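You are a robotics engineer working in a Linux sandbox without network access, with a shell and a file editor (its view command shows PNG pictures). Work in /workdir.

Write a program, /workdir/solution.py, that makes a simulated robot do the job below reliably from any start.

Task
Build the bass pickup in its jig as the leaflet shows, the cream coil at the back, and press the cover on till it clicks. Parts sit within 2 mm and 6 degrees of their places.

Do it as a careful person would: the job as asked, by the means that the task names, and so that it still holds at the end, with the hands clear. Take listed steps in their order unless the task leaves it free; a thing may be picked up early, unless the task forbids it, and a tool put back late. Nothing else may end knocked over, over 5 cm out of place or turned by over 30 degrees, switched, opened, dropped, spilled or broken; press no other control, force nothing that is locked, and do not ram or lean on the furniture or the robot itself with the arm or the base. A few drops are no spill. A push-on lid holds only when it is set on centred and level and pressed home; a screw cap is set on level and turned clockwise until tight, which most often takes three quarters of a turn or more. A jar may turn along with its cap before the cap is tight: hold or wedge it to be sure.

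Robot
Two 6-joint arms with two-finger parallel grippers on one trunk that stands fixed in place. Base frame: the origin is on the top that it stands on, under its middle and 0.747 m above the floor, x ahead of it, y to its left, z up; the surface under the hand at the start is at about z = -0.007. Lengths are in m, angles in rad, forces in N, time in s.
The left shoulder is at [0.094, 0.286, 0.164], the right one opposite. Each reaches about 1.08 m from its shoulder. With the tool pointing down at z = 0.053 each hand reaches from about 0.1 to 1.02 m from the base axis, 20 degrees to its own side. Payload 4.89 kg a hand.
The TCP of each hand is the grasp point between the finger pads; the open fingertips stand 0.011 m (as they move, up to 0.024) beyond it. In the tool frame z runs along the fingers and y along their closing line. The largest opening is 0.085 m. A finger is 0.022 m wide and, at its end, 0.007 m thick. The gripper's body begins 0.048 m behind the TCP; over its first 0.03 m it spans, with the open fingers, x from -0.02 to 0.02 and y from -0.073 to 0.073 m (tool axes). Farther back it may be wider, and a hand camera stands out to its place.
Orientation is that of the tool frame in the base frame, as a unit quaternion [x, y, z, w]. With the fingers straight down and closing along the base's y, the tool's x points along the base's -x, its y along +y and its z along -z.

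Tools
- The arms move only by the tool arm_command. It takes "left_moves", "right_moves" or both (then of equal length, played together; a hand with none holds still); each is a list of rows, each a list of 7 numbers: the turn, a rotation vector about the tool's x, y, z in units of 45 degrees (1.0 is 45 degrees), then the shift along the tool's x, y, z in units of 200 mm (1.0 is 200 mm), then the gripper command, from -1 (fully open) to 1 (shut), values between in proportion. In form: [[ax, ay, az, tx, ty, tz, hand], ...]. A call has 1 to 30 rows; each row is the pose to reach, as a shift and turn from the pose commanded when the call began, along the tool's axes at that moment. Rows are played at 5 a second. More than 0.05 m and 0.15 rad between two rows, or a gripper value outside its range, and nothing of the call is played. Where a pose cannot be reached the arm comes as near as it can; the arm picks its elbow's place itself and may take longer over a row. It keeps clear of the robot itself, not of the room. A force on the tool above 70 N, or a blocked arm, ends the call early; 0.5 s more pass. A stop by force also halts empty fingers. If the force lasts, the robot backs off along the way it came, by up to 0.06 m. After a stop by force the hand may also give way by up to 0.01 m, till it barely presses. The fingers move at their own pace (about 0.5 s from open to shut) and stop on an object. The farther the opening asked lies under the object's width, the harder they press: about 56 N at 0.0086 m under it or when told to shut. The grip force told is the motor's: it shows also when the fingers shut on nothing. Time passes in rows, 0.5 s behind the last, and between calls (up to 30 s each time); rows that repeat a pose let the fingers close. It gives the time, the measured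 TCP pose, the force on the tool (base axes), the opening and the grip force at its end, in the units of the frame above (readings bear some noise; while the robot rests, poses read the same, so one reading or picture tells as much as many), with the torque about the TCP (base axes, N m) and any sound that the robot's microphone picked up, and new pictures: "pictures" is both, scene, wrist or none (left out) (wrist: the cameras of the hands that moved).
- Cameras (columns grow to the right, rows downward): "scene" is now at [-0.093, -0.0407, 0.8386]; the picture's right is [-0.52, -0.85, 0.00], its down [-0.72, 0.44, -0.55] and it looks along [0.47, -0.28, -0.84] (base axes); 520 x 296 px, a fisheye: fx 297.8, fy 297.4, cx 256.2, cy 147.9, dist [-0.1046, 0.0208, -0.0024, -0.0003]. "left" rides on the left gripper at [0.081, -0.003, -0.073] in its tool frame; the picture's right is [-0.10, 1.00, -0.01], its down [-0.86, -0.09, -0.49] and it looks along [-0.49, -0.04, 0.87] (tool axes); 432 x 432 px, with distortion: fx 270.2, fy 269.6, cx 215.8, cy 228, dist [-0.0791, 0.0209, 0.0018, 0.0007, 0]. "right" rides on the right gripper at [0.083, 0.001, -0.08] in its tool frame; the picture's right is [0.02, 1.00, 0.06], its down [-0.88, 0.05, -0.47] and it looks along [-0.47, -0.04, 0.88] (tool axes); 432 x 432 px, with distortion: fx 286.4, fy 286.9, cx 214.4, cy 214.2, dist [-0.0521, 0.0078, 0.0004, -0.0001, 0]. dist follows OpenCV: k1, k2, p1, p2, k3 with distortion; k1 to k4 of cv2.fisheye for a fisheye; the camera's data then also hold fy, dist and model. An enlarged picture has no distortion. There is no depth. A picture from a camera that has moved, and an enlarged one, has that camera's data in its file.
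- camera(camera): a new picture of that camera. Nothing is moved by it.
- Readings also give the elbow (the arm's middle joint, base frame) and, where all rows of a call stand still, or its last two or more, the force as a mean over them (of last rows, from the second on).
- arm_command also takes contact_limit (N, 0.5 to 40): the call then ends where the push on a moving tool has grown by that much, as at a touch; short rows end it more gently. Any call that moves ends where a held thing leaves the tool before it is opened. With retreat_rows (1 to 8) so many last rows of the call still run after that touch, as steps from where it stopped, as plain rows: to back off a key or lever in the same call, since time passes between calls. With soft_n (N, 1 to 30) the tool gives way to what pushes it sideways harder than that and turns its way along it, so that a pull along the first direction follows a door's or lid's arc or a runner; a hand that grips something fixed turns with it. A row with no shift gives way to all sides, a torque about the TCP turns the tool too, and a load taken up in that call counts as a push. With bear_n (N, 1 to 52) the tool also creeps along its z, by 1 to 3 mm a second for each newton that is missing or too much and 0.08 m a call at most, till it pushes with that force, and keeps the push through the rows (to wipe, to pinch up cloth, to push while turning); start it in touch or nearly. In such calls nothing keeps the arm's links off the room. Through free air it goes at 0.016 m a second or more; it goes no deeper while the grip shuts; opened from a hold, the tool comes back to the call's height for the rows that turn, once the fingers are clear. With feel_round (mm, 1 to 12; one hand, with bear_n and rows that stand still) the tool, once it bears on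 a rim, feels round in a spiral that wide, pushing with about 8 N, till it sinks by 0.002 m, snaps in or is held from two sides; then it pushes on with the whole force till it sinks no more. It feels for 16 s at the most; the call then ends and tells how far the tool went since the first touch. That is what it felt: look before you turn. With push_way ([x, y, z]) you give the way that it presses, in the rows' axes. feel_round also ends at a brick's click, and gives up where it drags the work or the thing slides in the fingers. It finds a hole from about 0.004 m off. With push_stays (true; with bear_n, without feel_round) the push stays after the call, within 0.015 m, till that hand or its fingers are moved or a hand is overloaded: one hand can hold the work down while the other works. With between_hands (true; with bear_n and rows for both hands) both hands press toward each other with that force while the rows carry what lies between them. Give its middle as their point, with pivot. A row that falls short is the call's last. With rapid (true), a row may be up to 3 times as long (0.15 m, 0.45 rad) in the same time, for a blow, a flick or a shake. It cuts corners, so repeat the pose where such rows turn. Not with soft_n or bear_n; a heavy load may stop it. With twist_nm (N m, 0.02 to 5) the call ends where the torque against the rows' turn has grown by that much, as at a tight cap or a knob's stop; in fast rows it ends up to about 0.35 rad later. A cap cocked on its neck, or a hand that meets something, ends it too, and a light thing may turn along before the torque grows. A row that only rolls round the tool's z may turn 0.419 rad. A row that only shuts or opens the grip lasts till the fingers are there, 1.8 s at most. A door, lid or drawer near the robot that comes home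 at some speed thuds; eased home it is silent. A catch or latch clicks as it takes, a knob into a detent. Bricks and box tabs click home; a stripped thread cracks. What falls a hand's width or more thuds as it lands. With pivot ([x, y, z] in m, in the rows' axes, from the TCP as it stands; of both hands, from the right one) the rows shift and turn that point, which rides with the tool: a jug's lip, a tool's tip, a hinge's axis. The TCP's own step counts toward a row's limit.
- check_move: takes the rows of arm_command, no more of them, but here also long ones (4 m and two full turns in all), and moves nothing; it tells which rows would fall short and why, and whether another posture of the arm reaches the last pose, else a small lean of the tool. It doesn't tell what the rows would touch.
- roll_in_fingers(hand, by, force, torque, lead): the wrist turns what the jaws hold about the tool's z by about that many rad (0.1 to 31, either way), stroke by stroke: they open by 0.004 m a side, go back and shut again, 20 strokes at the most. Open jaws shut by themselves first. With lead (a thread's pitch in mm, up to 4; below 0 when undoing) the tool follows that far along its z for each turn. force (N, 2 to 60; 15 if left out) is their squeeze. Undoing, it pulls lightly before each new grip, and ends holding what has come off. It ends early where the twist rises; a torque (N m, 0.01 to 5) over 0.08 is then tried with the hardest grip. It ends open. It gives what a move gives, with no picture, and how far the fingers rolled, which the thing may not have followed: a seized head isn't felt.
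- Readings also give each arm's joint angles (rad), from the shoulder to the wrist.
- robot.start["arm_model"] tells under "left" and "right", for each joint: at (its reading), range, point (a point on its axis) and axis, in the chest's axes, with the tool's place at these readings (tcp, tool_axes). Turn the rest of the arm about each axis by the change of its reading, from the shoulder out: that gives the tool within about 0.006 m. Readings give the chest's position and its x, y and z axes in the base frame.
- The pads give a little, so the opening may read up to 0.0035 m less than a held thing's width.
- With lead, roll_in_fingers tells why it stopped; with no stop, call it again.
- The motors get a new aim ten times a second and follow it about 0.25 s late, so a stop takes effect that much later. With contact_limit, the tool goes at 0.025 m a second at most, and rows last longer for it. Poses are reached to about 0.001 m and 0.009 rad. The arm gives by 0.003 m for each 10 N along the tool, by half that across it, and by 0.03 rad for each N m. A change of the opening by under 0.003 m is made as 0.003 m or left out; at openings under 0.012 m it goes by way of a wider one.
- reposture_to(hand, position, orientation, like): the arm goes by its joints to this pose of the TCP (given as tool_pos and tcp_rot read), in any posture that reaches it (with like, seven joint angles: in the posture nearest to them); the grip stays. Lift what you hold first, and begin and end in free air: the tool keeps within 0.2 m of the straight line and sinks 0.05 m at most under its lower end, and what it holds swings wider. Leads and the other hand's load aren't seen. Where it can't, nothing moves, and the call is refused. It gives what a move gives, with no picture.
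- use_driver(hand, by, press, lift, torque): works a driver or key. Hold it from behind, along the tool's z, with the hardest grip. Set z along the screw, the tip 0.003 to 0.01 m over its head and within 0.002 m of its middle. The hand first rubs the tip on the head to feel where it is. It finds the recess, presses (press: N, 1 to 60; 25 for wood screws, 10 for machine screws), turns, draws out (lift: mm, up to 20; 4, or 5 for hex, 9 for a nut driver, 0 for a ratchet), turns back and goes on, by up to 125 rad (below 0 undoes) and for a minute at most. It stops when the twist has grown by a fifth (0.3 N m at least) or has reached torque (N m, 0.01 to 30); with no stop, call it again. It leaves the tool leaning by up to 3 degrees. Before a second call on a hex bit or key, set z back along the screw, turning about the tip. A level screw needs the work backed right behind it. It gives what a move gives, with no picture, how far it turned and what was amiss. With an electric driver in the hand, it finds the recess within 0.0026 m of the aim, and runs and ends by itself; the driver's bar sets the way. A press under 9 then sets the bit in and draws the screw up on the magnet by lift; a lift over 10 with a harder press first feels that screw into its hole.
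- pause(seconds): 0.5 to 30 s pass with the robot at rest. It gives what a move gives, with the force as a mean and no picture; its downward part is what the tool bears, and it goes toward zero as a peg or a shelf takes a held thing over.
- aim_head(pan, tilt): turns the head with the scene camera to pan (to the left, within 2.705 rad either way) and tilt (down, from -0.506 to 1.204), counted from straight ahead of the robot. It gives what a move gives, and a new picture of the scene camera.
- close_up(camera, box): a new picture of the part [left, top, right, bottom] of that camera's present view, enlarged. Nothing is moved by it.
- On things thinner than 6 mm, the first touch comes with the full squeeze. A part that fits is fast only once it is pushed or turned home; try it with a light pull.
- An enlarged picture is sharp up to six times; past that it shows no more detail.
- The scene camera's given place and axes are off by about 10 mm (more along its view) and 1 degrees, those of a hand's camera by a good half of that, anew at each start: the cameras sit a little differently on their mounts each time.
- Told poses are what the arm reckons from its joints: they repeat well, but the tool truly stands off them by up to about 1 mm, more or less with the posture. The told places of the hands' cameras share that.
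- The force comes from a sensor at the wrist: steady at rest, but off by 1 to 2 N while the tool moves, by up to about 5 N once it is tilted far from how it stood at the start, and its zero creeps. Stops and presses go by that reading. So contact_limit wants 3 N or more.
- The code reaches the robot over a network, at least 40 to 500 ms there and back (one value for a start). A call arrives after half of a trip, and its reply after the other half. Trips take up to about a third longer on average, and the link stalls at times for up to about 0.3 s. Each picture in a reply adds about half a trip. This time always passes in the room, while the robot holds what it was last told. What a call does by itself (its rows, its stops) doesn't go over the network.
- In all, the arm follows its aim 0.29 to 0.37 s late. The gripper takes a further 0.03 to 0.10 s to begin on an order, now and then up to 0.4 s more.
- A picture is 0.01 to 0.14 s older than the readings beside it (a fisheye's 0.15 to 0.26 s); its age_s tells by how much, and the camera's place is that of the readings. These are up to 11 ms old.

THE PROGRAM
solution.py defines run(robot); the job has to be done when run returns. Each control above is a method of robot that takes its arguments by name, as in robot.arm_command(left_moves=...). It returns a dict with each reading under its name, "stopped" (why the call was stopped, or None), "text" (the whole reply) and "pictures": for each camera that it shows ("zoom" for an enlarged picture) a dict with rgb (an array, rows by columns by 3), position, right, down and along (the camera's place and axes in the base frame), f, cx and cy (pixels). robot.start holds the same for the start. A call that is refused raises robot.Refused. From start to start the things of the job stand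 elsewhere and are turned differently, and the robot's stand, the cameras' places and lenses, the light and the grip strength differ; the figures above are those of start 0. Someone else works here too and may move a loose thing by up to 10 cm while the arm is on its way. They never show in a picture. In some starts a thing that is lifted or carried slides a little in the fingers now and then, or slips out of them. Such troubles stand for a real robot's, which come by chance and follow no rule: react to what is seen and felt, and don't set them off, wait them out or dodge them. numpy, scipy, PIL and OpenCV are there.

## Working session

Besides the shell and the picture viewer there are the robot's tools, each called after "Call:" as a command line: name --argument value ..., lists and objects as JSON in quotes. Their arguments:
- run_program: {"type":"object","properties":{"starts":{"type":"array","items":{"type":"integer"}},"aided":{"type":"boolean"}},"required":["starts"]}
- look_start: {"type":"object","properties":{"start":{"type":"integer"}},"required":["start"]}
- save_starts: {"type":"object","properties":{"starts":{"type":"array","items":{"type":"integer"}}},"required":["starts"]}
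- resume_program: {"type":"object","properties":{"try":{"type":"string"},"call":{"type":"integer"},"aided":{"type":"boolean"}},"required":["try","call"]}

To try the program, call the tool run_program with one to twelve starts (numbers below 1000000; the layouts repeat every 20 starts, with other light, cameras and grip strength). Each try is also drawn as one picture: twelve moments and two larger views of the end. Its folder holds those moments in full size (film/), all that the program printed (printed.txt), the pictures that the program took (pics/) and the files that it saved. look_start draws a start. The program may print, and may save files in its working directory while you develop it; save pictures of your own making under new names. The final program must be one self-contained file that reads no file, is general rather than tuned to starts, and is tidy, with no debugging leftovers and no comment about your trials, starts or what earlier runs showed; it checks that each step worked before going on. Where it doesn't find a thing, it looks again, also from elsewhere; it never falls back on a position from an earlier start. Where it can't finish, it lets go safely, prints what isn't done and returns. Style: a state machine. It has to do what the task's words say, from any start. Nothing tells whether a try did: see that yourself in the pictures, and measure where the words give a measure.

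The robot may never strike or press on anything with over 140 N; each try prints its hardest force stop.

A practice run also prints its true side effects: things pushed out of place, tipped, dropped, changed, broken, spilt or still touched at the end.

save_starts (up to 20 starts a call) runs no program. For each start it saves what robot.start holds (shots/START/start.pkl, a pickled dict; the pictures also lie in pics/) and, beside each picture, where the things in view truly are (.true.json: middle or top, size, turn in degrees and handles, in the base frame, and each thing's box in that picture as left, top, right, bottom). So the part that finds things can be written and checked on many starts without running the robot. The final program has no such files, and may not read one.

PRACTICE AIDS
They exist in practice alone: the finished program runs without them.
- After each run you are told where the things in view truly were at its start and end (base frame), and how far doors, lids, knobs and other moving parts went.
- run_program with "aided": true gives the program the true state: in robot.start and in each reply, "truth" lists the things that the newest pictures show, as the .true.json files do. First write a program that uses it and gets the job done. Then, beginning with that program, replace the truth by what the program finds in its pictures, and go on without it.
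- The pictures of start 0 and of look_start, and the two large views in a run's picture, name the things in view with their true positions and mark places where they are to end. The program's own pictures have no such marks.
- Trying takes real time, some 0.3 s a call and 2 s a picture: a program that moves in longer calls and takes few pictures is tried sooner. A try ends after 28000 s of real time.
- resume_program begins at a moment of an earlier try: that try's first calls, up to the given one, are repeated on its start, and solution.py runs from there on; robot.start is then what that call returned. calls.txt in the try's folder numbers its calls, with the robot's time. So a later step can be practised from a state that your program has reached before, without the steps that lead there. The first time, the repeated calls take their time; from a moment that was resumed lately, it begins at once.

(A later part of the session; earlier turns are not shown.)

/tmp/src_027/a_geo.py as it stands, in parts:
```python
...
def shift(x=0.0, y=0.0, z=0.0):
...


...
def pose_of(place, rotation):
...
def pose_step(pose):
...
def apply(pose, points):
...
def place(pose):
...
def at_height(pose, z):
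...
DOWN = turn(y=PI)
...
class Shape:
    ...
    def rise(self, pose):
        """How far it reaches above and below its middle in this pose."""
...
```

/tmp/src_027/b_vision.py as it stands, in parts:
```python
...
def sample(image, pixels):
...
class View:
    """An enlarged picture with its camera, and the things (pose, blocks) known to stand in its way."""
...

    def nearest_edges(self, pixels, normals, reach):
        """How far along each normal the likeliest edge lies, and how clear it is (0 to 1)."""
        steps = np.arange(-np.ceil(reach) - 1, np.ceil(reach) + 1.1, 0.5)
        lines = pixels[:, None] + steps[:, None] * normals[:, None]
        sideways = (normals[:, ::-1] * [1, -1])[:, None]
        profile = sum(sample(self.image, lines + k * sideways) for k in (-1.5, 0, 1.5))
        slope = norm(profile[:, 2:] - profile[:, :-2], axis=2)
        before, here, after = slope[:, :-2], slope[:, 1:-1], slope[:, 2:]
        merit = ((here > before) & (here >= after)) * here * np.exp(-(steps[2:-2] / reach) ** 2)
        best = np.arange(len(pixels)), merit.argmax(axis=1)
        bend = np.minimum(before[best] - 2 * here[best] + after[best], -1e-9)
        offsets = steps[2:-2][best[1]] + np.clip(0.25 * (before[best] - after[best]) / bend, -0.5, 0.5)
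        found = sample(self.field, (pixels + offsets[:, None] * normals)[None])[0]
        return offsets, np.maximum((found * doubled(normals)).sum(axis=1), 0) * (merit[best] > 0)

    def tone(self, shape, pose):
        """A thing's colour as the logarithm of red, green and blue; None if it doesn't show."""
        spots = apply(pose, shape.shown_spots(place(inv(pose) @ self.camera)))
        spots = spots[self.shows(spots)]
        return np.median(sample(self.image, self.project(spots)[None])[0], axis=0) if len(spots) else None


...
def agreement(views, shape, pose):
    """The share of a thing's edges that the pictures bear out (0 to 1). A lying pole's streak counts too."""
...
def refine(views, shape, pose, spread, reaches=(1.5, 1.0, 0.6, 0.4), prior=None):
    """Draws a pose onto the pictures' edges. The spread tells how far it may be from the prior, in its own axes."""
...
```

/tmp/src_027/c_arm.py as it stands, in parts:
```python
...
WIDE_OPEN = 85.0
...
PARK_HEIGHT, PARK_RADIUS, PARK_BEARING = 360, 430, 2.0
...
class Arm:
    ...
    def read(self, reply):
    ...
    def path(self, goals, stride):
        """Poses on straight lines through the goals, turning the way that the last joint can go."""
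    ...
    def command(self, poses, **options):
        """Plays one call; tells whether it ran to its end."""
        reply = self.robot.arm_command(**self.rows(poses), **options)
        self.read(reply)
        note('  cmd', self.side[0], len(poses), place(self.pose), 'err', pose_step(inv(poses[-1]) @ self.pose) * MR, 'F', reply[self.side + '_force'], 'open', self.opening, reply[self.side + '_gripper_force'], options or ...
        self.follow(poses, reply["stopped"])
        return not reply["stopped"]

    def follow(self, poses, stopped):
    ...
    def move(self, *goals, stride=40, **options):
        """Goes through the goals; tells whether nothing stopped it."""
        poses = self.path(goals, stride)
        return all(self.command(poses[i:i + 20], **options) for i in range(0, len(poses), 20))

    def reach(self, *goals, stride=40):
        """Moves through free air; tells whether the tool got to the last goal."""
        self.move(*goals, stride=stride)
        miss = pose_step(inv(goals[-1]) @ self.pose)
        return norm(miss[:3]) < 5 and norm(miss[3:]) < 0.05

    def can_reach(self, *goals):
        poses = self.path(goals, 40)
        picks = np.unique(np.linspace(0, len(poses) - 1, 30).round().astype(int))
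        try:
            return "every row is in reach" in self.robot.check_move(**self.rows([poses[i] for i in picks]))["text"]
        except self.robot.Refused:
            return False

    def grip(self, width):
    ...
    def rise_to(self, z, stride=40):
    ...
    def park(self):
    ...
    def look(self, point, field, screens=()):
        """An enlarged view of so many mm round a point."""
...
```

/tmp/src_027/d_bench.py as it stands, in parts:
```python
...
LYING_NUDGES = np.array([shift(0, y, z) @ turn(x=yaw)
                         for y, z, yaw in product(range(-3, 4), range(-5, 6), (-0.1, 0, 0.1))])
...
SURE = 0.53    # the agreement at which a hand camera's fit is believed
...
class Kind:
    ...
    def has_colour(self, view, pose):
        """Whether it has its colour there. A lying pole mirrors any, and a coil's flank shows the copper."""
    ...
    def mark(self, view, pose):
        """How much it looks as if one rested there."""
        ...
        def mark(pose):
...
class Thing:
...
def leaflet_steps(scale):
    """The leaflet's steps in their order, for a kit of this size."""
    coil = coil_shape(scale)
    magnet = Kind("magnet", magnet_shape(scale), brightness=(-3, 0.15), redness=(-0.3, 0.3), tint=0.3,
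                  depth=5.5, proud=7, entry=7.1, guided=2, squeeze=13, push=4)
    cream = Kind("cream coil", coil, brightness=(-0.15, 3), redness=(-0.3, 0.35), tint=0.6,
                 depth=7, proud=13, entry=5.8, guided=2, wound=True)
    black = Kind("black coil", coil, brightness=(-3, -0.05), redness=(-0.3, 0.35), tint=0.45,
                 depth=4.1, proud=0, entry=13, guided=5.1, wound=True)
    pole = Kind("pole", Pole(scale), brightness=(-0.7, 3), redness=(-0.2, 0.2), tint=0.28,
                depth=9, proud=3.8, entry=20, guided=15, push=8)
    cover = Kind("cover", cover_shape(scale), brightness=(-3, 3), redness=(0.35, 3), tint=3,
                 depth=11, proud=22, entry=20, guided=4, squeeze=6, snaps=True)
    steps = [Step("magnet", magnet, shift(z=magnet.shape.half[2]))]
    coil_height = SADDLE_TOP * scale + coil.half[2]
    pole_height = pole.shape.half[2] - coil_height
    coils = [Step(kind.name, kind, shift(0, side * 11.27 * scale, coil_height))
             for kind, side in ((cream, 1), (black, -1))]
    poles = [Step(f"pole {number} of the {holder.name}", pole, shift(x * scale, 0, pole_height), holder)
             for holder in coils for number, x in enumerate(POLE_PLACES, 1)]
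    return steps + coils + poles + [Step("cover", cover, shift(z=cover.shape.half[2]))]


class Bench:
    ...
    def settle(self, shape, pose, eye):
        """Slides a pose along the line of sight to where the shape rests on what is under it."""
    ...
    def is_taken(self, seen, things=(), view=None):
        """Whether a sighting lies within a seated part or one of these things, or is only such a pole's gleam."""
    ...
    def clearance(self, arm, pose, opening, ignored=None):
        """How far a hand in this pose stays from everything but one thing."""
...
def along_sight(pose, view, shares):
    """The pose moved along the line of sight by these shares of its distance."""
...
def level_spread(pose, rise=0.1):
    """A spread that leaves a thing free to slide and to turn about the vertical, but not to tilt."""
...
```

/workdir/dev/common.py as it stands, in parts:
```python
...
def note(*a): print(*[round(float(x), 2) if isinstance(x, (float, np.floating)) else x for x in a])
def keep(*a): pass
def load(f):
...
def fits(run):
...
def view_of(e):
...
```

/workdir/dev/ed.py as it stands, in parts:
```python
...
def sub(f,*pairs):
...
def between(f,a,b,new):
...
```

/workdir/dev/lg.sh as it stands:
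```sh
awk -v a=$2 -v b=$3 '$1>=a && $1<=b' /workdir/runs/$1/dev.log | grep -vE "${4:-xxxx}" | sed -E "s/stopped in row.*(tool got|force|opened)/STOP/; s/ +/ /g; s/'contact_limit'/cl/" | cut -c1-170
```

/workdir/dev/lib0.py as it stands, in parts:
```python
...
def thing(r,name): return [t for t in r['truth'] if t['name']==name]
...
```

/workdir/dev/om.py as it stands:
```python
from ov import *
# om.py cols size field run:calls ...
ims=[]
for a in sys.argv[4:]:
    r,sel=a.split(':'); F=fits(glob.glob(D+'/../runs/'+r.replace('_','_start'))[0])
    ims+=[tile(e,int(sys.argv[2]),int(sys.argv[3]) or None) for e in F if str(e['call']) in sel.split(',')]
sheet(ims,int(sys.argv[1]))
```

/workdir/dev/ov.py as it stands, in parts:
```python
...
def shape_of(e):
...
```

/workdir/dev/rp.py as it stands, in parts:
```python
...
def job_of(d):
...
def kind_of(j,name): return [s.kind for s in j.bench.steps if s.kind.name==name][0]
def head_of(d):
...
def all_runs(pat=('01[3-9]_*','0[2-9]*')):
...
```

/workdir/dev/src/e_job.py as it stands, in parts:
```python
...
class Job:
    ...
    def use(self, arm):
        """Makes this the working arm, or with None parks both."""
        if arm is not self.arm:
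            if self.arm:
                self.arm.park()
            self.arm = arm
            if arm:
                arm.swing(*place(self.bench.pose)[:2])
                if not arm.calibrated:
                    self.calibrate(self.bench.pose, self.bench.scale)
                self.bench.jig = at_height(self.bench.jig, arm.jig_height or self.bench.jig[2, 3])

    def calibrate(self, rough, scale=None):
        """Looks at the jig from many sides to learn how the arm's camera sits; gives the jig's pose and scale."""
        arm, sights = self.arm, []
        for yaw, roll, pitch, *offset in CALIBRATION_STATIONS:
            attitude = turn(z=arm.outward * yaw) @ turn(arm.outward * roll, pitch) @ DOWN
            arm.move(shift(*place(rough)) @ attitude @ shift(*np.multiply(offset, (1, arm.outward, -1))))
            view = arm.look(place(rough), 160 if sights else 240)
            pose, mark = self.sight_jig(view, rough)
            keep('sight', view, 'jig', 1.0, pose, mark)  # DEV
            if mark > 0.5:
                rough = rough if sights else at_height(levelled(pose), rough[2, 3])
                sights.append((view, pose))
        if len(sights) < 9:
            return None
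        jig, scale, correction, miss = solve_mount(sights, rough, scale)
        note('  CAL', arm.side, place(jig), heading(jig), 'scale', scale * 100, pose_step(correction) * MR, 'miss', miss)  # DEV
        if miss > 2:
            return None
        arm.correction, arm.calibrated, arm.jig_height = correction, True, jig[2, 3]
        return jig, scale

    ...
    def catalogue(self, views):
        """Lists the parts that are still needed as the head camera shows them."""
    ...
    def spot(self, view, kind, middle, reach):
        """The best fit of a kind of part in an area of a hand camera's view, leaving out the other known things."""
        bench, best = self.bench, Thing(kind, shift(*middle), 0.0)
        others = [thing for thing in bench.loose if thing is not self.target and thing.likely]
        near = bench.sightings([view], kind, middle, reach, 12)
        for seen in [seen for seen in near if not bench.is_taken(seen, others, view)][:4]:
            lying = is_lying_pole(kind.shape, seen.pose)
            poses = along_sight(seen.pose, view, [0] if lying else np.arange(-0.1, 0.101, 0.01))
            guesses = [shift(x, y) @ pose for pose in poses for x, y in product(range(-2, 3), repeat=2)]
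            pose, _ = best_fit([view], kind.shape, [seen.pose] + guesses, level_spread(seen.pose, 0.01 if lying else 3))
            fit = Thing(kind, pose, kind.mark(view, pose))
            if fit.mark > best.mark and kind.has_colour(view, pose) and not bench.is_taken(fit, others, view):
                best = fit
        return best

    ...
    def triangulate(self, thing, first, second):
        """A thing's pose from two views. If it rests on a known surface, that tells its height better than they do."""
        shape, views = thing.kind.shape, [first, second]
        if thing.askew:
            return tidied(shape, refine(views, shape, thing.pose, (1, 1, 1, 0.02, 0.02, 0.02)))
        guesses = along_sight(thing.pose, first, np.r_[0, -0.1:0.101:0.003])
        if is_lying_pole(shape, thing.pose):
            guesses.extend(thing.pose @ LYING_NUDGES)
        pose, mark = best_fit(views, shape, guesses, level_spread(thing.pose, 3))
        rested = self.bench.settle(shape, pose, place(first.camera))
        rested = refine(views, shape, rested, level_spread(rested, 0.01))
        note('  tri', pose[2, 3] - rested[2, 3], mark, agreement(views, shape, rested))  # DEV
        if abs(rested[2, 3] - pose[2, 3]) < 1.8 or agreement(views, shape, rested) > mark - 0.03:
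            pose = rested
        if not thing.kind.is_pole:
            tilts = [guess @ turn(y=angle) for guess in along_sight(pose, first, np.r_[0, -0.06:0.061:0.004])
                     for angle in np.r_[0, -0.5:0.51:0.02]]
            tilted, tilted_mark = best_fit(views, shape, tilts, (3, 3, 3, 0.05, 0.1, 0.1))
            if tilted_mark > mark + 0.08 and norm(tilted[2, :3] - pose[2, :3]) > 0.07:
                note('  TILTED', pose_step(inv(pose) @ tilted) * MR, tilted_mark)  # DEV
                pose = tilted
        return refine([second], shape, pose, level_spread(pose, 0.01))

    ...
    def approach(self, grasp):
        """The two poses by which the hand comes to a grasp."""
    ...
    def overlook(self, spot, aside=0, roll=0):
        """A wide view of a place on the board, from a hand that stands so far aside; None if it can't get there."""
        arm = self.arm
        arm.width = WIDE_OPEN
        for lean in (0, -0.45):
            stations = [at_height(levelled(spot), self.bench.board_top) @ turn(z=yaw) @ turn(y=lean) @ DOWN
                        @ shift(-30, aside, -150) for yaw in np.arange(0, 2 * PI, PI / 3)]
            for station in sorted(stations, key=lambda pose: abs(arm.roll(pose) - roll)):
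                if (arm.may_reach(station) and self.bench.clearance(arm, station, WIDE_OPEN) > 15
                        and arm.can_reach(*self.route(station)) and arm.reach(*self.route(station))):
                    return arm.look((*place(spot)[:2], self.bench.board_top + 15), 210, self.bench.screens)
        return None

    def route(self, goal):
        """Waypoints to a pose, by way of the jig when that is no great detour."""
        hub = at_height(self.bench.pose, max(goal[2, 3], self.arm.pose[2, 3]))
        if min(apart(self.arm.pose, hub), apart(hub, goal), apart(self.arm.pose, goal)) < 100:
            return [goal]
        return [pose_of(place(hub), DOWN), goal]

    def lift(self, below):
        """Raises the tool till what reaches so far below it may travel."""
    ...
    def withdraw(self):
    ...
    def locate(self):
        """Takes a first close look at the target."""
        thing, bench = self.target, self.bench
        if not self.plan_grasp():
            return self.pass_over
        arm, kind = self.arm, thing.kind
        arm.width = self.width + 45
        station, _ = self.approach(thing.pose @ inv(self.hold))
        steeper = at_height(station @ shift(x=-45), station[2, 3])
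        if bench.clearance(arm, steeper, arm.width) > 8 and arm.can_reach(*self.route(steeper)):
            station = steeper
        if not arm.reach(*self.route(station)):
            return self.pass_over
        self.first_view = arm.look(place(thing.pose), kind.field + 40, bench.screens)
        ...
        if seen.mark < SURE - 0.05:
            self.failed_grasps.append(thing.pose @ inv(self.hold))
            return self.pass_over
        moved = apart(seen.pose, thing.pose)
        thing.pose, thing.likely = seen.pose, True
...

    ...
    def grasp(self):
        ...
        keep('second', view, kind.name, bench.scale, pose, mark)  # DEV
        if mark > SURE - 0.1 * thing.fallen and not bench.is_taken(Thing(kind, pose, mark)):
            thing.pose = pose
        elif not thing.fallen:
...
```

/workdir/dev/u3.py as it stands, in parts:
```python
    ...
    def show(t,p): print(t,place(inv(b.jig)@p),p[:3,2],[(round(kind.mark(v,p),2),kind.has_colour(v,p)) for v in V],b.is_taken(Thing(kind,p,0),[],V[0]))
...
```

```bash
cd /workdir/dev && cat > /tmp/e.py <<'EOF'
from ed import *
sub('d_bench.py','brightness=(-3, 0.15), redness=(-0.3, 0.3), tint=0.3,','brightness=(-3, 0.15), redness=(-0.3, 0.3), tint=0.35,',
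'brightness=(-0.15, 3)','brightness=(0, 3)','brightness=(-3, -0.05)','brightness=(-3, 0.15)',
'redness=(-0.2, 0.2), tint=0.28','redness=(-0.27, 0.2), tint=0.36','redness=(0.35, 3)','redness=(0.3, 3)')
sub('c_arm.py','''        """Plays one call; tells whether it ran to its end."""''','''        """Plays one call; tells whether the tool got to its last pose."""''',
'''        return not reply["stopped"]
''','''        miss = pose_step(inv(poses[-1]) @ self.pose)
        return not reply["stopped"] and norm(miss[:3]) < 5 and norm(miss[3:]) < 0.05
''','''tells whether nothing stopped it''','''tells whether the tool got to the last one''')
between('c_arm.py','    def reach(','    def can_reach','')
s=open('e_job.py').read().replace('arm.reach(','arm.move('); open('e_job.py','w').write(s)
sub('e_job.py','''            if self.arm:
                self.arm.park()
''','''            if self.arm:
                self.withdraw()
                self.arm.park()
''','''        if self.arm:
            self.arm.rise_to(PARK_HEIGHT - 100)
            self.arm.grip(WIDE_OPEN)
''','''        """Takes the hand back to over the jig, where it is free to rise, and up from there."""
        if self.arm and self.bench:
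            self.lift(50)
            self.arm.width = WIDE_OPEN
            self.arm.move(self.hub(self.arm.pose[2, 3]), self.hub(PARK_HEIGHT - 100))
''','''        hub = at_height(self.bench.pose, max(goal[2, 3], self.arm.pose[2, 3]))
''','''        hub = self.hub(max(goal[2, 3], self.arm.pose[2, 3]))
''','''        return [pose_of(place(hub), DOWN), goal]''','''        return [hub, goal]''',
'''    def route(self''','''    def hub(self, z):
        """The tool's pose over the jig at this height."""
        return pose_of(place(at_height(self.bench.pose, z)), DOWN)

    def route(self''',
'''            poses = along_sight(seen.pose, view, [0] if lying else np.arange(-0.1, 0.101, 0.01))
''','''            farthest = 0.1 if kind.is_pole else 0.02    # a pole may stand behind what it seems to stand on
            poses = along_sight(seen.pose, view, [0] if lying else np.arange(-0.1, farthest + 0.001, 0.01))
''','''            guesses.extend(thing.pose @ LYING_NUDGES)
''','''            guesses.extend(thing.pose @ LYING_NUDGES)
        elif not thing.kind.is_pole:
            guesses += [guess @ shift(x) for guess in guesses for x in range(-4, 5)]
''','''        if mark > SURE - 0.1 * thing.fallen and not bench.is_taken(Thing(kind, pose, mark)):
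''','''        believed = mark > SURE - 0.1 * thing.fallen and kind.has_colour(view, pose)
        if believed and not bench.is_taken(Thing(kind, pose, mark)):
''')
between('e_job.py','''        station, _ = self.approach(thing.pose''','''            self.failed_grasps.append(thing.pose @ inv(self.hold))
            return self.pass_over
        moved''','''        above, _ = self.approach(thing.pose @ inv(self.hold))
        steeper = at_height(above @ shift(x=-45), above[2, 3])
        free = bench.clearance(arm, steeper, arm.width) > 8 and arm.can_reach(*self.route(steeper))
        for station in (steeper, above) if free else (above,):
            if not arm.move(*self.route(station)):
                return self.pass_over
            self.first_view = arm.look(place(thing.pose), kind.field + 40, bench.screens)
            seen = self.spot(self.first_view, kind, place(thing.pose) - (0, 0, kind.shape.rise(thing.pose)), 25)
            note('  first', place(seen.pose) - place(thing.pose), seen.upright, seen.mark)  # DEV
            keep('first', self.first_view, kind.name, bench.scale, seen.pose, seen.mark)  # DEV
            if seen.mark > SURE - 0.05:
                break
        else:
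''')
sub('e_job.py','''"""Takes a first close look at the target."""''','''"""Takes a first close look at the target, and one from another angle if it doesn't show."""''')
EOF
PYTHONPATH=. python /tmp/e.py && cat > y4.py <<'EOF'
from rp import *
import common
common.note=lambda *a:None
n=0; part=int(sys.argv[1])
for d in all_runs(('02[2-7]*',))[part::2]:
    F=fits(d); j=job_of(d)
    for a,b in zip(F,F[1:]):
        if a['tag']=='first' and b['tag']=='second' and a['shape']!='pole':
            k=kind_of(j,a['shape']); v1,v2=view_of(a),view_of(b); n+=1
            mid=place(j.bench.settle(k.shape,a['pose'],place(v1.camera)))-(0,0,k.shape.half[2])
            s=j.spot(v1,k,mid,25); p=j.triangulate(s,v1,v2); m=k.mark(v2,p)
            q=j.triangulate(Thing(k,a['pose'],1),v1,v2) if norm(place(s.pose)-place(a['pose']))>2 else p
            if norm(place(p)-place(b['pose']))>.5 or m<.6 or q is not p or not k.has_colour(v2,p): print(os.path.basename(d),a['call'],k.name,'first',place(s.pose)-place(a['pose']),round(s.mark,2),'second',place(p)-place(b['pose']),round(b['mark'],2),'->',round(m,2),round(k.mark(v2,q),2),k.has_colour(v2,p),flush=True)
print(n)
EOF
export OMP_NUM_THREADS=1; (python y4.py 0 > /tmp/a0 & python y4.py 1 > /tmp/a1; wait); cat /tmp/a0 /tmp/a1
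```

```text
024_start81 72 cream coil first [-0.  0. -0.] 0.89 second [ 0.01 -0.04 -0.  ] 0.1 -> 0.1 0.1 False
024_start87 47 magnet first [-0.28 -3.16  8.67] 0.66 second [0.01 0.   0.01] 0.69 -> 0.7 0.69 True
027_start129 393 cover first [0.   0.   0.01] 0.78 second [0.01 0.01 0.01] 0.13 -> 0.13 0.13 False
91
022_start66 138 magnet first [-0.23  0.28  0.12] 0.72 second [-0.02  0.05 -0.  ] 0.14 -> 0.14 0.14 True
023_start65 77 cream coil first [ 0.   -0.    0.02] 0.83 second [0.   0.01 0.  ] 0.13 -> 0.13 0.13 False
023_start68 48 magnet first [ 0.    0.01 -0.05] 0.76 second [-0.01  0.    0.  ] 0.57 -> 0.57 0.57 True
024_start80 95 cream coil first [-0.01  0.01 -0.12] 0.55 second [-0.  0. -0.] 0.59 -> 0.6 0.6 True
024_start88 270 magnet first [-0.94 -0.43  2.31] 0.77 second [-0.06  0.18  0.01] 0.82 -> 0.74 0.74 True
026_start69 47 magnet first [ 0.99 -0.23 13.42] 0.75 second [ 0.69 -0.19 14.06] 0.36 -> 0.85 0.85 True
027_start124 47 magnet first [0.08 0.47 9.1 ] 0.71 second [-0.46  0.85  9.35] 0.37 -> 0.8 0.8 True
027_start124 69 magnet first [ 0.1   0.11 11.8 ] 0.63 second [-0.26  2.89 -0.  ] 0.49 -> 0.79 0.79 True
027_start124 266 magnet first [ 13.98   1.5  -21.95] 0.51 second [2.92 0.31 0.  ] 0.38 -> 0.35 0.55 True
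027_start124 356 magnet first [-0.24  3.3  14.47] 0.76 second [-0.26  2.82 -0.  ] 0.54 -> 0.82 0.82 True
96
```

```bash
cd /workdir/dev && python om.py 3 400 105 022_66:138,141 024_80:95,98 023_68:51 024_81:75
```

```text
(no output)
```

View /workdir/pics/m.png

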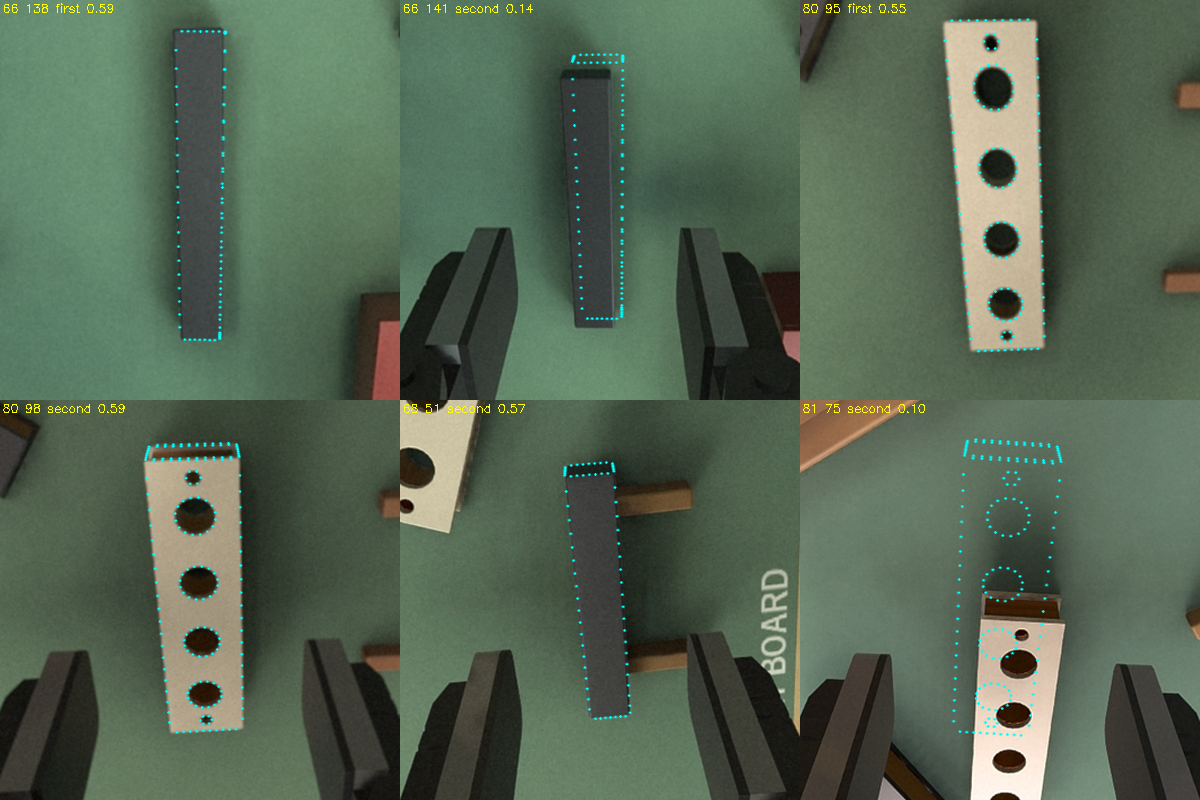

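```bash
cd /workdir/dev && cat > y5.py <<'EOF'
from rp import *
import common
src=open(D+'/src/b_vision.py').read(); i=src.index('    def nearest_edges'); j=src.index('    def tone')
import textwrap
base=textwrap.dedent(src[i:j]); fn={}
for g in (0,1,2):
    s=base if g==0 else base.replace("    slope = norm(","    profile = np.exp(%g / 3 * (profile - profile.mean(axis=1, keepdims=True)))\n    slope = norm("%g)
    ns=dict(common.__dict__); exec(s,ns); fn[g]=ns['nearest_edges']
out=[]
for d in all_runs(('02[2347]*',))[int(sys.argv[1])::2]:
    n=Counter()
    for e in fits(d):
        if e['tag'] in('first','second','verify','hold','jig','sight'):
            name=e['shape'] if isinstance(e['shape'],str) else 'asm'
            n[name,e['tag']]+=1
            if name in('pole','asm','jig') and n[name,e['tag']]%4!=1 and e['mark']>.45: continue
            v=view_of(e); sh=shape_of(e); r=[]
            for g in fn:
                View.nearest_edges=fn[g]
                p=refine([v],sh,e['pose'],level_spread(e['pose'],3)); r.append((agreement([v],sh,p),*(place(p)-place(e['pose']))))
            out.append((os.path.basename(d),e['call'],name,e['tag'],e['mark'],np.array(r)))
pickle.dump(out,open('/tmp/y5_%s.pkl'%sys.argv[1],'wb'))
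EOF
export OMP_NUM_THREADS=1; (python y5.py 0 & python y5.py 1; wait); cat > y6.py <<'EOF'
import pickle,numpy as np
np.set_printoptions(precision=2,suppress=True,linewidth=190)
O=pickle.load(open('/tmp/y5_0.pkl','rb'))+pickle.load(open('/tmp/y5_1.pkl','rb'))
for key in sorted({o[2:4] for o in O}):
    A=np.array([o[5] for o in O if o[2:4]==key and o[4]>(.52 if key[0]!='asm' else 0)])
    print(key,len(A),'min',A[:,:,0].min(0),'q10',np.quantile(A[:,:,0],.1,axis=0),'med',np.median(A[:,:,0],0),'dz',np.median(A[:,:,3],0),'sd',A[:,:,3].std(0))
A=np.array([o[5] for o in O if o[3] in('first','second') and o[4]<.5]); print('false',A[:,:,0].mean(0),A[:,:,0].max(0))
EOF
python y6.py
```

```text
('asm', 'jig') 264 min [0.42 0.41 0.39] q10 [0.51 0.51 0.48] med [0.59 0.6  0.57] dz [0.27 0.24 0.16] sd [0.5  0.54 0.53]
('black coil', 'first') 41 min [0.6  0.57 0.55] q10 [0.69 0.68 0.65] med [0.78 0.76 0.72] dz [-0.    0.03  0.08] sd [0.09 0.13 0.2 ]
('black coil', 'hold') 40 min [0.59 0.61 0.59] q10 [0.64 0.68 0.66] med [0.71 0.72 0.7 ] dz [0.02 0.21 0.37] sd [0.21 0.22 0.22]
('black coil', 'second') 46 min [0.64 0.64 0.61] q10 [0.69 0.71 0.69] med [0.75 0.75 0.73] dz [-0.02  0.14  0.29] sd [0.19 0.2  0.23]
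('black coil', 'verify') 40 min [0.66 0.71 0.7 ] q10 [0.7  0.74 0.72] med [0.77 0.79 0.75] dz [0.01 0.19 0.33] sd [0.05 0.07 0.09]
('cover', 'first') 40 min [0.74 0.72 0.61] q10 [0.78 0.76 0.66] med [0.85 0.84 0.74] dz [0.01 0.13 0.03] sd [0.03 0.15 0.22]
('cover', 'hold') 39 min [0.65 0.66 0.62] q10 [0.68 0.69 0.66] med [0.75 0.75 0.73] dz [0.11 0.14 0.21] sd [0.3  0.3  0.31]
('cover', 'second') 39 min [0.78 0.78 0.69] q10 [0.81 0.81 0.71] med [0.86 0.86 0.8 ] dz [0.13 0.25 0.34] sd [0.34 0.35 0.36]
('cover', 'verify') 39 min [0.67 0.71 0.67] q10 [0.71 0.72 0.7 ] med [0.77 0.77 0.77] dz [-0.    0.11  0.22] sd [0.02 0.05 0.1 ]
('cream coil', 'first') 42 min [0.55 0.89 0.81] q10 [0.68 0.91 0.85] med [0.84 0.95 0.89] dz [ 0.03 -0.53 -0.78] sd [0.04 0.18 0.22]
('cream coil', 'hold') 41 min [0.57 0.77 0.71] q10 [0.66 0.78 0.74] med [0.78 0.82 0.78] dz [0.29 0.18 0.03] sd [0.22 0.23 0.22]
('cream coil', 'second') 42 min [0.6  0.79 0.7 ] q10 [0.69 0.8  0.71] med [0.8  0.83 0.77] dz [ 0.34  0.13 -0.1 ] sd [0.2  0.17 0.17]
('cream coil', 'verify') 40 min [0.56 0.76 0.71] q10 [0.62 0.81 0.75] med [0.78 0.84 0.78] dz [ 0.08 -0.21 -0.41] sd [0.05 0.1  0.11]
('jig', 'sight') 244 min [0.36 0.34 0.33] q10 [0.45 0.43 0.42] med [0.76 0.74 0.68] dz [-0.   -0.17 -0.33] sd [0.18 0.21 0.25]
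('magnet', 'first') 51 min [0.55 0.55 0.43] q10 [0.65 0.65 0.65] med [0.74 0.74 0.74] dz [0.07 0.12 0.17] sd [0.45 0.57 0.67]
('magnet', 'hold') 57 min [0.7  0.62 0.6 ] q10 [0.73 0.7  0.66] med [0.77 0.75 0.72] dz [0.08 0.27 0.4 ] sd [0.38 0.44 0.45]
('magnet', 'second') 50 min [0.55 0.56 0.57] q10 [0.65 0.65 0.65] med [0.74 0.73 0.72] dz [0.01 0.05 0.08] sd [0.27 0.3  0.36]
('magnet', 'verify') 40 min [0.72 0.72 0.65] q10 [0.8  0.74 0.69] med [0.85 0.8  0.76] dz [0.16 0.5  0.76] sd [0.91 0.81 1.06]
('pole', 'first') 85 min [0.55 0.55 0.54] q10 [0.65 0.64 0.64] med [0.77 0.77 0.76] dz [-0.01 -0.67 -1.23] sd [0.4  0.48 0.65]
('pole', 'hold') 87 min [0.49 0.46 0.46] q10 [0.6  0.59 0.58] med [0.67 0.67 0.66] dz [0.3  0.09 0.01] sd [0.42 0.42 0.55]
('pole', 'second') 91 min [0.68 0.68 0.68] q10 [0.73 0.73 0.72] med [0.81 0.81 0.8 ] dz [ 0.08 -0.16 -0.39] sd [0.47 0.4  0.36]
('pole', 'verify') 83 min [0.64 0.64 0.  ] q10 [0.69 0.69 0.  ] med [0.79 0.8  0.76] dz [ 0.01 -0.48 -0.85] sd [0.78 0.55 1.33]
false [0.29 0.28 0.27] [0.68 0.68 0.67]
```

```bash
cd /workdir/dev && cat > /tmp/e.py <<'EOF'
from ed import *
sub('b_vision.py','''        profile = sum(sample(self.image, lines + k * sideways) for k in (-1.5, 0, 1.5))
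''','''        profile = np.mean([sample(self.image, lines + k * sideways) for k in (-1.5, 0, 1.5)], axis=0)
        profile = np.exp(profile - profile.mean(axis=1, keepdims=True))    # the logarithm would shift a blurred edge
''')
EOF
PYTHONPATH=. python /tmp/e.py && cat > y7.py <<'EOF'
from rp import *
import common,types
common.note=lambda *a:None
runs={d.split('start')[1]:d for d in all_runs()}
for st,d in list(runs.items())[int(sys.argv[1])::2]:
    j=job_of(d); j.head_correction,V=head_of(d); j.misses=[]
    j.arms=[types.SimpleNamespace(base=np.array([94,s*286,164.])) for s in(-1,1)]
    S=pickle.load(open(D+'/../shots/%d/start.pkl'%(int(st)%20),'rb'))
    for a,side in zip(j.arms,('right','left')): a.base=(np.array(S['arm_model'][side]['point'][0])+S['chest position'])*1000
    j.catalogue(V)
    print(int(st)%20,st,' '.join('%s(%d %d)%.2f'%(t.kind.name[:2],*place(t.pose)[:2],t.mark) for t in j.bench.loose if not t.kind.is_pole),' '.join('%.2f%s'%(t.mark,'' if t.upright else 'L') for t in j.bench.loose if t.kind.is_pole)[25:],flush=True)
EOF
export OMP_NUM_THREADS=1; (python y7.py 0 > /tmp/a0 & python y7.py 1 > /tmp/a1; wait); cat /tmp/a0 /tmp/a1 | sort -n | sed 's/0\././g'
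```

```text
1 1 co(329 55).86 cr(210 138).74 bl(275 204).73 ma(159 186).62 .70 .67L .66
4 4 co(331 40).83 cr(192 225).74 bl(254 232).73 ma(131 217).63 .73 .69 .69
5 5 co(456 -19).87 cr(288 55).82 bl(394 67).74 ma(218 117).69 .68 .68 .52
6 6 co(436 94).89 cr(288 257).76 bl(364 197).74 ma(225 250).67 .63 .63 .61
7 7 co(462 41).91 cr(334 187).73 bl(391 130).75 ma(273 193).70 .63 .62 .62Traceback (most recent call last):
  File "/workdir/dev/y7.py", line 8, in <module>
    S=pickle.load(open(D+'/../shots/%d/start.pkl'%(int(st)%20),'rb'))
                  ~~~~^^^^^^^^^^^^^^^^^^^^^^^^^^^^^^^^^^^^^^^^^^^^^^
FileNotFoundError: [Errno 2] No such file or directory: '/workdir/dev/../shots/8/start.pkl'
Traceback (most recent call last):
  File "/workdir/dev/y7.py", line 8, in <module>
    S=pickle.load(open(D+'/../shots/%d/start.pkl'%(int(st)%20),'rb'))
                  ~~~~^^^^^^^^^^^^^^^^^^^^^^^^^^^^^^^^^^^^^^^^^^^^^^
FileNotFoundError: [Errno 2] No such file or directory: '/workdir/dev/../shots/9/start.pkl'
```

```bash
cd /workdir/dev && sed -i "s|'/../shots/%d/start.pkl'%(int(st)%20)|'/../shots/0/start.pkl'|" y7.py; export OMP_NUM_THREADS=1; (python y7.py 0 > /tmp/a0 & python y7.py 1 > /tmp/a1; wait); cat /tmp/a0 /tmp/a1 | sort -n | sed 's/0\././g'
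```

```text
0 120 co(343 -10).89 cr(229 222).71 bl(305 168).75 ma(172 221).64 .64 .63 .61
0 40 co(343 -10).88 cr(229 223).73 bl(305 168).76 ma(171 221).64 .62 .62 .61
0 60 co(343 -11).85 cr(228 222).72 bl(304 166).75 ma(171 221).68 .70 .65 .64
0 80 co(343 -11).90 cr(229 223).72 bl(304 167).73 ma(171 222).68 .67 .67 .66
1 1 co(329 55).86 cr(210 138).74 bl(275 204).73 ma(159 186).62 .70 .67L .66
1 121 co(328 56).86 cr(210 139).69 bl(274 205).75 ma(159 187).60  .69 .65 .62 .47
1 41 co(327 56).87 cr(209 139).76 bl(273 204).73 ma(158 186).59 .70 .65L .64
1 61 co(328 54).87 cr(210 138).75 bl(274 203).74 ma(159 186).62 .70 .68 .65L .45
1 81 co(329 55).84 cr(211 138).77 bl(275 204).71 ma(160 186).69  .70 .68 .67
2 122 co(449 -87).93 cr(316 152).68 bl(417 55).76 ma(253 156).66 .70 .69 .65 .48 .46
2 22 co(449 -86).89 cr(315 153).71 bl(417 55).74 ma(252 156).64 .71 .67 .65
2 42 co(451 -87).87 cr(316 154).77 bl(418 56).74 ma(252 157).67 .76 .69 .62
2 62 co(451 -87).89 cr(316 153).70 bl(419 55).75 ma(253 156).72 .71 .70 .65 .47 .47
2 82 co(450 -86).88 cr(315 153).72 bl(417 56).72 ma(252 156).69 .73 .71 .66
3 103 co(362 12).88 cr(232 129).75 bl(337 173).74 ma(227 191).67 .66 .58 .55
3 123 co(360 13).86 cr(231 129).77 bl(336 174).73 ma(226 191).61 .66 .66 .63
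3 23 co(360 13).85 cr(231 129).75 bl(335 174).73 ma(226 191).65 .66 .64 .59
3 43 co(361 13).87 cr(231 130).74 bl(336 174).73 ma(226 192).75 .71 .71 .69
3 63 co(361 13).91 cr(231 129).79 bl(336 174).72 ma(227 191).63 .69 .65 .64
3 83 co(360 13).86 cr(231 129).72 bl(335 173).72 ma(225 190).64 .62 .60 .57
4 124 co(331 38).79 cr(197 225).73 bl(259 232).73 ma(135 220).57 .65 .65 .65
4 24 co(331 38).82 cr(198 225).72 bl(259 231).74 ma(136 219).60 .67 .66 .65
4 4 co(331 40).83 cr(192 225).74 bl(254 232).73 ma(131 217).63 .73 .69 .69
4 44 co(331 38).76 cr(197 226).74 bl(259 232).74 ma(135 219).59 .63 .60 .56
4 64 co(331 38).82 cr(197 226).72 bl(259 232).72 ma(135 220).52 .66 .65 .64
4 84 co(331 37).83 cr(197 225).71 bl(259 231).74 ma(135 219).60 .66 .65 .63
5 125 co(454 -16).88 cr(286 56).77 bl(392 68).73 ma(216 118).68 .73 .69 .61
5 25 co(455 -18).87 cr(288 55).77 bl(393 67).72 ma(218 118).61 .71 .71 .62
5 45 co(455 -17).90 cr(287 56).79 bl(392 68).74 ma(217 118).61 .71 .68 .67
5 5 co(456 -19).87 cr(288 55).82 bl(394 67).74 ma(218 117).69 .68 .68 .52
5 65 co(455 -16).87 cr(287 57).81 bl(392 68).72 ma(217 119).62 .69 .65 .63
5 85 co(454 -17).91 cr(287 55).84 bl(392 67).74 ma(217 117).63 .77 .75 .53
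6 106 co(436 95).92 cr(289 258).70 bl(364 197).72 ma(225 252).62 .65 .65 .53
6 126 co(436 94).91 cr(288 258).73 bl(363 197).73 ma(225 251).65 .65 .61 .53 .46
6 26 co(436 94).88 cr(288 259).74 bl(364 198).73 ma(224 252).65 .68 .68 .45
6 46 co(436 93).88 cr(289 258).72 bl(364 196).72 ma(225 251).65 .72 .71 .53 .52L
6 6 co(436 94).89 cr(288 257).76 bl(364 197).74 ma(225 250).67 .63 .63 .61
6 66 co(435 94).93 cr(288 259).73 bl(363 197).72 ma(224 252).66 .66 .66 .56
6 86 co(436 94).90 cr(288 258).74 bl(364 197).72 ma(225 251).66 .66 .65 .42
7 127 co(461 41).93 cr(333 187).72 bl(390 129).76 ma(272 193).70 .73 .66 .62 .48 .46
7 27 co(462 40).91 cr(334 188).71 bl(391 129).75 ma(274 193).70 .69 .69 .63
7 47 co(462 41).90 cr(333 188).75 bl(391 130).76 ma(272 193).70 .71 .71 .65
7 67 co(462 40).90 cr(334 187).71 bl(391 129).75 ma(273 193).73 .72 .72 .65
7 7 co(462 41).91 cr(334 187).73 bl(391 130).75 ma(273 193).70 .63 .62 .62
7 87 co(463 41).90 cr(334 187).73 bl(392 130).73 ma(273 193).63 .68 .63 .60
8 128 co(426 84).88 cr(295 160).71 bl(392 220).71 ma(276 232).78 .68 .66 .59
8 28 co(426 84).86 cr(295 159).69 bl(392 219).71 ma(276 231).79 .70 .65 .65
8 48 co(427 84).87 cr(296 159).71 bl(392 219).71 ma(277 232).75 .69 .68 .56
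8 68 co(425 83).86 cr(294 158).70 bl(391 218).72 ma(275 230).78 .71 .71 .63
8 8 co(427 84).91 cr(295 160).72 bl(393 220).73 ma(277 233).73 .70 .66 .65
8 88 co(427 84).87 cr(296 159).75 bl(393 219).73 ma(277 232).80 .73 .72 .62
9 129 co(405 30).88 cr(312 228).72 bl(385 166).76 ma(250 235).62 .66 .62 .59
9 29 co(407 31).90 cr(314 229).72 bl(387 168).76 ma(251 236).62 .67 .66 .66
9 49 co(407 29).86 cr(313 228).74 bl(386 166).76 ma(251 234).73 .68 .62 .62
9 69 co(406 30).92 cr(313 229).74 bl(386 166).76 ma(252 235).59 .64 .64 .63
9 9 co(407 31).90 cr(312 229).73 bl(386 168).75 ma(250 235).66 .68 .65 .63
```

```bash
cd /workdir/dev && cat > an.py <<'EOF'
import glob,re,os,sys,numpy as np
normal={('choose','locate'),('locate','grasp'),('grasp','carry'),('carry','insert'),('insert','verify'),('verify','accept'),('verify','press'),('press','accept'),('accept','choose'),('accept','review'),('review','choose'),('choose','finish'),('clear','find_bench'),('find_bench','choose'),('','clear')}
for d in sorted(glob.glob('../runs/%s*'%sys.argv[1])):
    st='';out=[];last=''; mf=0
    for l in open(d+'/dev.log'):
        w=l.split()
        if 'STATE' in l:
            if (st,w[2]) not in normal:
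                k=w[3][:2]+(w[4]+w[7][0] if w[3]=='pole' else '') if len(w)>3 else ''
                out.append(('[%s] '%k if k!=last else '')+'%s:%s>%s'%(w[0],st[:3],w[2][:6])); last=k
            st=w[2]
        elif ' cmd ' in l:
            a=re.findall(r'\[(.*?)\]',l); e=np.array(a[1].split(),float); F=np.array(a[2].split(','),float)
            if 'stopped' not in l and 'bear_n' not in l and (np.linalg.norm(e[:3])>4.2 or np.linalg.norm(e[3:])>35): out.append('%s:SHORT(%.0f,%.0f)'%(w[0],np.linalg.norm(e[:3]),np.linalg.norm(e[3:])))
            if 'bear_n' not in l and np.linalg.norm(F)>5: out.append('%s:F%.0f'%(w[0],np.linalg.norm(F)))
            if 'thud' in l: out.append(w[0]+':THUD')
            if 'feel_round' in l: out.append(w[0]+':FEEL')
        elif 'REFUSAL' in l or 'MISSING' in l or 'FAILED' in l: out.append(w[0]+':'+l.split()[1])
    print(os.path.basename(d)[4:].replace('start',''),' '.join(out))
EOF
python an.py 027_start12[1236789]; python an.py 027_start120
```

```text
121 [po1b] 221:loc>pass_o 221:pas>survey 231:sur>choose 244:gra>stand_ 259:sta>releas 262:rel>locate 266:loc>pass_o 266:pas>survey 276:sur>choose 283:loc>pass_o 283:pas>survey 293:sur>choose [po3b] 347:loc>pass_o 347:pas>choose [po4b] 371:cho>survey 381:sur>choose 388:loc>pass_o 388:pas>choose 388:cho>search 394:sea>choose 398:loc>pass_o 398:pas>choose 398:cho>survey 408:sur>choose 437:review 437:review [po2c] 437:cho>survey 447:sur>choose 453:loc>pass_o 453:pas>choose 453:loc>pass_o 453:pas>choose 453:cho>search 459:sea>choose 463:loc>pass_o 463:pas>choose 463:cho>survey 473:sur>choose 473:loc>pass_o 473:pas>choose 473:loc>pass_o 473:pas>choose 473:cho>verify [po3c] 479:cho>survey 489:sur>choose 489:loc>pass_o 489:pas>choose 489:cho>search 498:sea>verify
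122 
123 [bl] 110:car>droppe 112:dro>search 118:sea>grasp [po3c] 230:gra>droppe 232:dro>search 241:sea>grasp 248:gra>stand_ 266:SHORT(4,130) 267:SHORT(5,127) 269:SHORT(38,1447) 272:F7 273:sta>releas 276:rel>locate 287:gra>stand_ 303:sta>releas 306:rel>locate
126 [po1c] 125:loc>pass_o 125:pas>choose [po4b] 293:cho>survey 303:sur>choose 332:review [po3b] 332:cho>survey 342:sur>choose 349:loc>pass_o 349:pas>choose 349:cho>search 355:sea>verify
127 
128 
129 [ma] 63:ins>insert [co] 396:gra>pass_o 397:pas>survey 407:sur>choose
120 [ma] 63:ins>insert [bl] 125:ins>insert 257:F7
```

```bash
cd /workdir/dev && sh lg.sh 027_start123 248 277 | cut -c1-135; sh lg.sh 027_start120 254 260 | cut -c1-135; grep "review" ../runs/027_start126/dev.log
```

```text
248 cmd l 4 [ 249.9 -335.5 67.5] err [0.03 0.34 0.2 0.33 6.71 6.25] F [0.3, -0.1, -0.6] open 8.8 92.6 t 453.7
248 STATE stand_up pole 3 of the cream coil
249 cmd l 1 [ 249.7 -335.4 79. ] err [-0.1 0.04 0.07 0.33 6.71 6.25] F [0.2, 0.5, -0.2] open 8.8 92.3 t 455.0
260 stage [ 328.73 -247.24 7.07] -96.92 10
261 cmd l 20 [264.1 -16.2 80. ] err [-0.3 -0.02 -1. -4.12 -2.25 -0.05] F [0.4, 0.7, 0.1] open 8.8 93.3 t 464.4
262 cmd l 12 [ 328.4 -246.6 79.1] err [-0.04 -0.41 -0.1 0.33 -1.06 2.35] F [-0.5, 1.1, -0.2] open 8.8 92.7 t 467.8
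263 cmd l 9 [ 329.2 -246.6 38. ] err [ 0.05 0.39 0.34 0.33 -1.06 2.35] F [0.2, 0.5, 0.5] open 8.8 92.7 {cl: 8} t 470.7
264 cmd l 6 [ 329.2 -246.3 33. ] err [ 0.37 0.35 -2.65 0.34 -1.06 0.85] F [0.3, -0.1, 1.3] open 8.8 92.9 {cl: 3} STOP t 473.0
265 cmd l 3 [ 329.2 -246.3 32.9] err [ 0.23 0.2 0.11 0.33 -1.06 2.35] F [0.5, 0.4, 0.7] open 14.1 0.1 t 474.8
266 cmd l 8 [ 326.3 -262.6 33.3] err [ 3.34 -0.56 2.44 -3.84 -129.57 -0.53] F [-1.7, 0.7, -0.2] open 14.1 0.1 t 477.6
267 cmd l 1 [ 326.4 -261.6 33. ] err [ 4.74 -0.58 2.69 -3.69 -126.99 -0.45] F [-1.7, 0.0, -0.5] open 14.1 0.1 t 478.8
268 cmd l 3 [ 326.2 -261.7 33.3] err [ 0.14 -0.19 -0.29 -0.45 3.12 1.44] F [-1.9, 1.0, 2.3] open 8.8 92.5 t 480.6
269 cmd l 15 [ 325.9 -260.8 33.5] err [ -16.8 -1.18 34.51 -2.53 1446.93 4. ] F [-2.1, 0.3, -0.1] open 8.8 93.0 t 481.9
270 hold still [ 0. 0. 0. 0. -0. -0.] 0.0 free [ 3. 0.99 9.37 1.97 -28.04 -0.03] 0.21
270 SLID
271 cmd l 12 [ 330.1 -222.4 33.6] err [-0.15 -0.65 -0. -0.24 3.49 2.17] F [2.1, 0.6, 0.4] open 8.8 92.7 t 486.2
272 cmd l 1 [ 330.5 -222.5 33.2] err [-2.41 -0.25 -2.58 2.61 -2.42 2.72] F [-0.1, 1.4, 7.3] open 8.8 92.9 {cl: 8} t 487.5
273 cmd l 8 [ 330.6 -222.5 33.1] err [-7.53 -0.17 -8.59 -0.65 -5.43 2.51] F [2.4, 0.5, 1.4] open 8.8 92.7 {cl: 3} STOP t 489.0
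273 STATE release pole 3 of the cream coil
274 cmd l 3 [ 330.7 -223. 33.1] err [-0.36 0.21 0.31 -2.52 5.61 -0.21] F [1.9, 0.6, 0.6] open 16.0 0.1 t 490.8
275 cmd l 3 [ 332.7 -210.1 47.8] err [-0.03 0.57 0.66 -2.52 5.61 -0.21] F [2.0, 0.6, 0.0] open 16.0 0.2 t 492.4
276 cmd l 2 [ 332.9 -210. 78. ] err [-0.08 0.55 0.16 -3.76 7.02 0.24] F [1.9, 0.9, -0.1] open 16.0 0.1 t 493.9
276 STATE locate pole 3 of the cream coil
277 plan left cost 0.02 gap 5 yaw -52.01 lean -0.0 refused 0
254 cmd l 2 [254.2 20.4 80.9] err [-0.8 0.12 -0.62 3.73 1.37 -2.28] F [-0.3, 0.3, -0.4] open 8.8 58.6 {cl: 5} t 340.8
254 STATE insert pole 4 of the cream coil
255 cmd l 1 [254.2 21.4 78.7] err [ 0.14 0.11 0.08 3.73 1.37 -2.28] F [-0.5, 0.5, 0.0] open 8.8 59.2 {cl: 6} t 341.7
256 cmd l 9 [254.3 21.2 62.5] err [-0.06 0.2 -0.52 3.73 1.37 -2.28] F [-0.5, 0.2, 1.9] open 8.8 58.6 {cl: 8} t 344.2
256 inserted [0.1 0.25 5.22] 
257 cmd l 3 [254.3 21.2 62.4] err [-0.05 0.16 -0.31 3.8 -1.46 -2.28] F [-1.2, 1.8, 6.9] open 16.3 0.0 t 345.8
258 cmd l 3 [254.1 21.6 81.7] err [ 0.42 -0.03 0.4 0.9 1.3 -2.29] F [0.2, 0.3, -0.7] open 16.3 0.1 t 347.1
258 STATE verify pole 4 of the cream coil
259 cmd l 1 [253.9 21.8 89.3] err [ 0.45 -0.31 0.41 1.31 4.28 -4.26] F [-0.7, 0.5, -0.5] open 16.3 0.1 t 348.0
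260 cmd l 3 [253.9 21.8 89.2] err [ 0.37 -0.26 0.44 2.76 2.9 2.84] F [-1.2, 0.4, -0.6] open 85.3 0.0 t 349.8
329 STATE review cover
332   review True [0.05 0.07 0.01] 
332   review True [-0.09 -0.08 -0.14] 
332   review True [-0.39 -0.37 -0.42] 
332   review True [0.6  0.6  0.57] 
332   review True [-0.16 -0.15 -0.21] 
332   review True [-0.38 -0.38 -0.45] 
332   review False [-0.73 -0.72 -0.78] MISSING
332   review True [-0.31 -0.3  -0.35] 
```

```bash
cd /workdir && cat > solution.py <<'EOF'
import numpy as np
from scipy.spatial.transform import Rotation as R
def run(robot):
    G=1-2*14/85
    def rows(angles):
        out=[]
        for a in angles:
            p=np.array([-11,0,24.]); r=R.from_rotvec([0,a,0]); t=p-r.apply(p)+[0,0,-3]
            out.append([0,a/(np.pi/4),0,*(t/200).tolist(),G])
        return out
    print(robot.start['left_joint angles'])
    for top in (0.96,1.1,1.3):
        print(top,robot.check_move(left_moves=rows(np.linspace(0,top,10)))['text'][:700])
    r=robot.arm_command(left_moves=rows(np.linspace(0,.96,10)))
    print([l for l in r['text'].splitlines() if not l.startswith(('right','chest','head'))])
EOF
```

```text
(no output)
```

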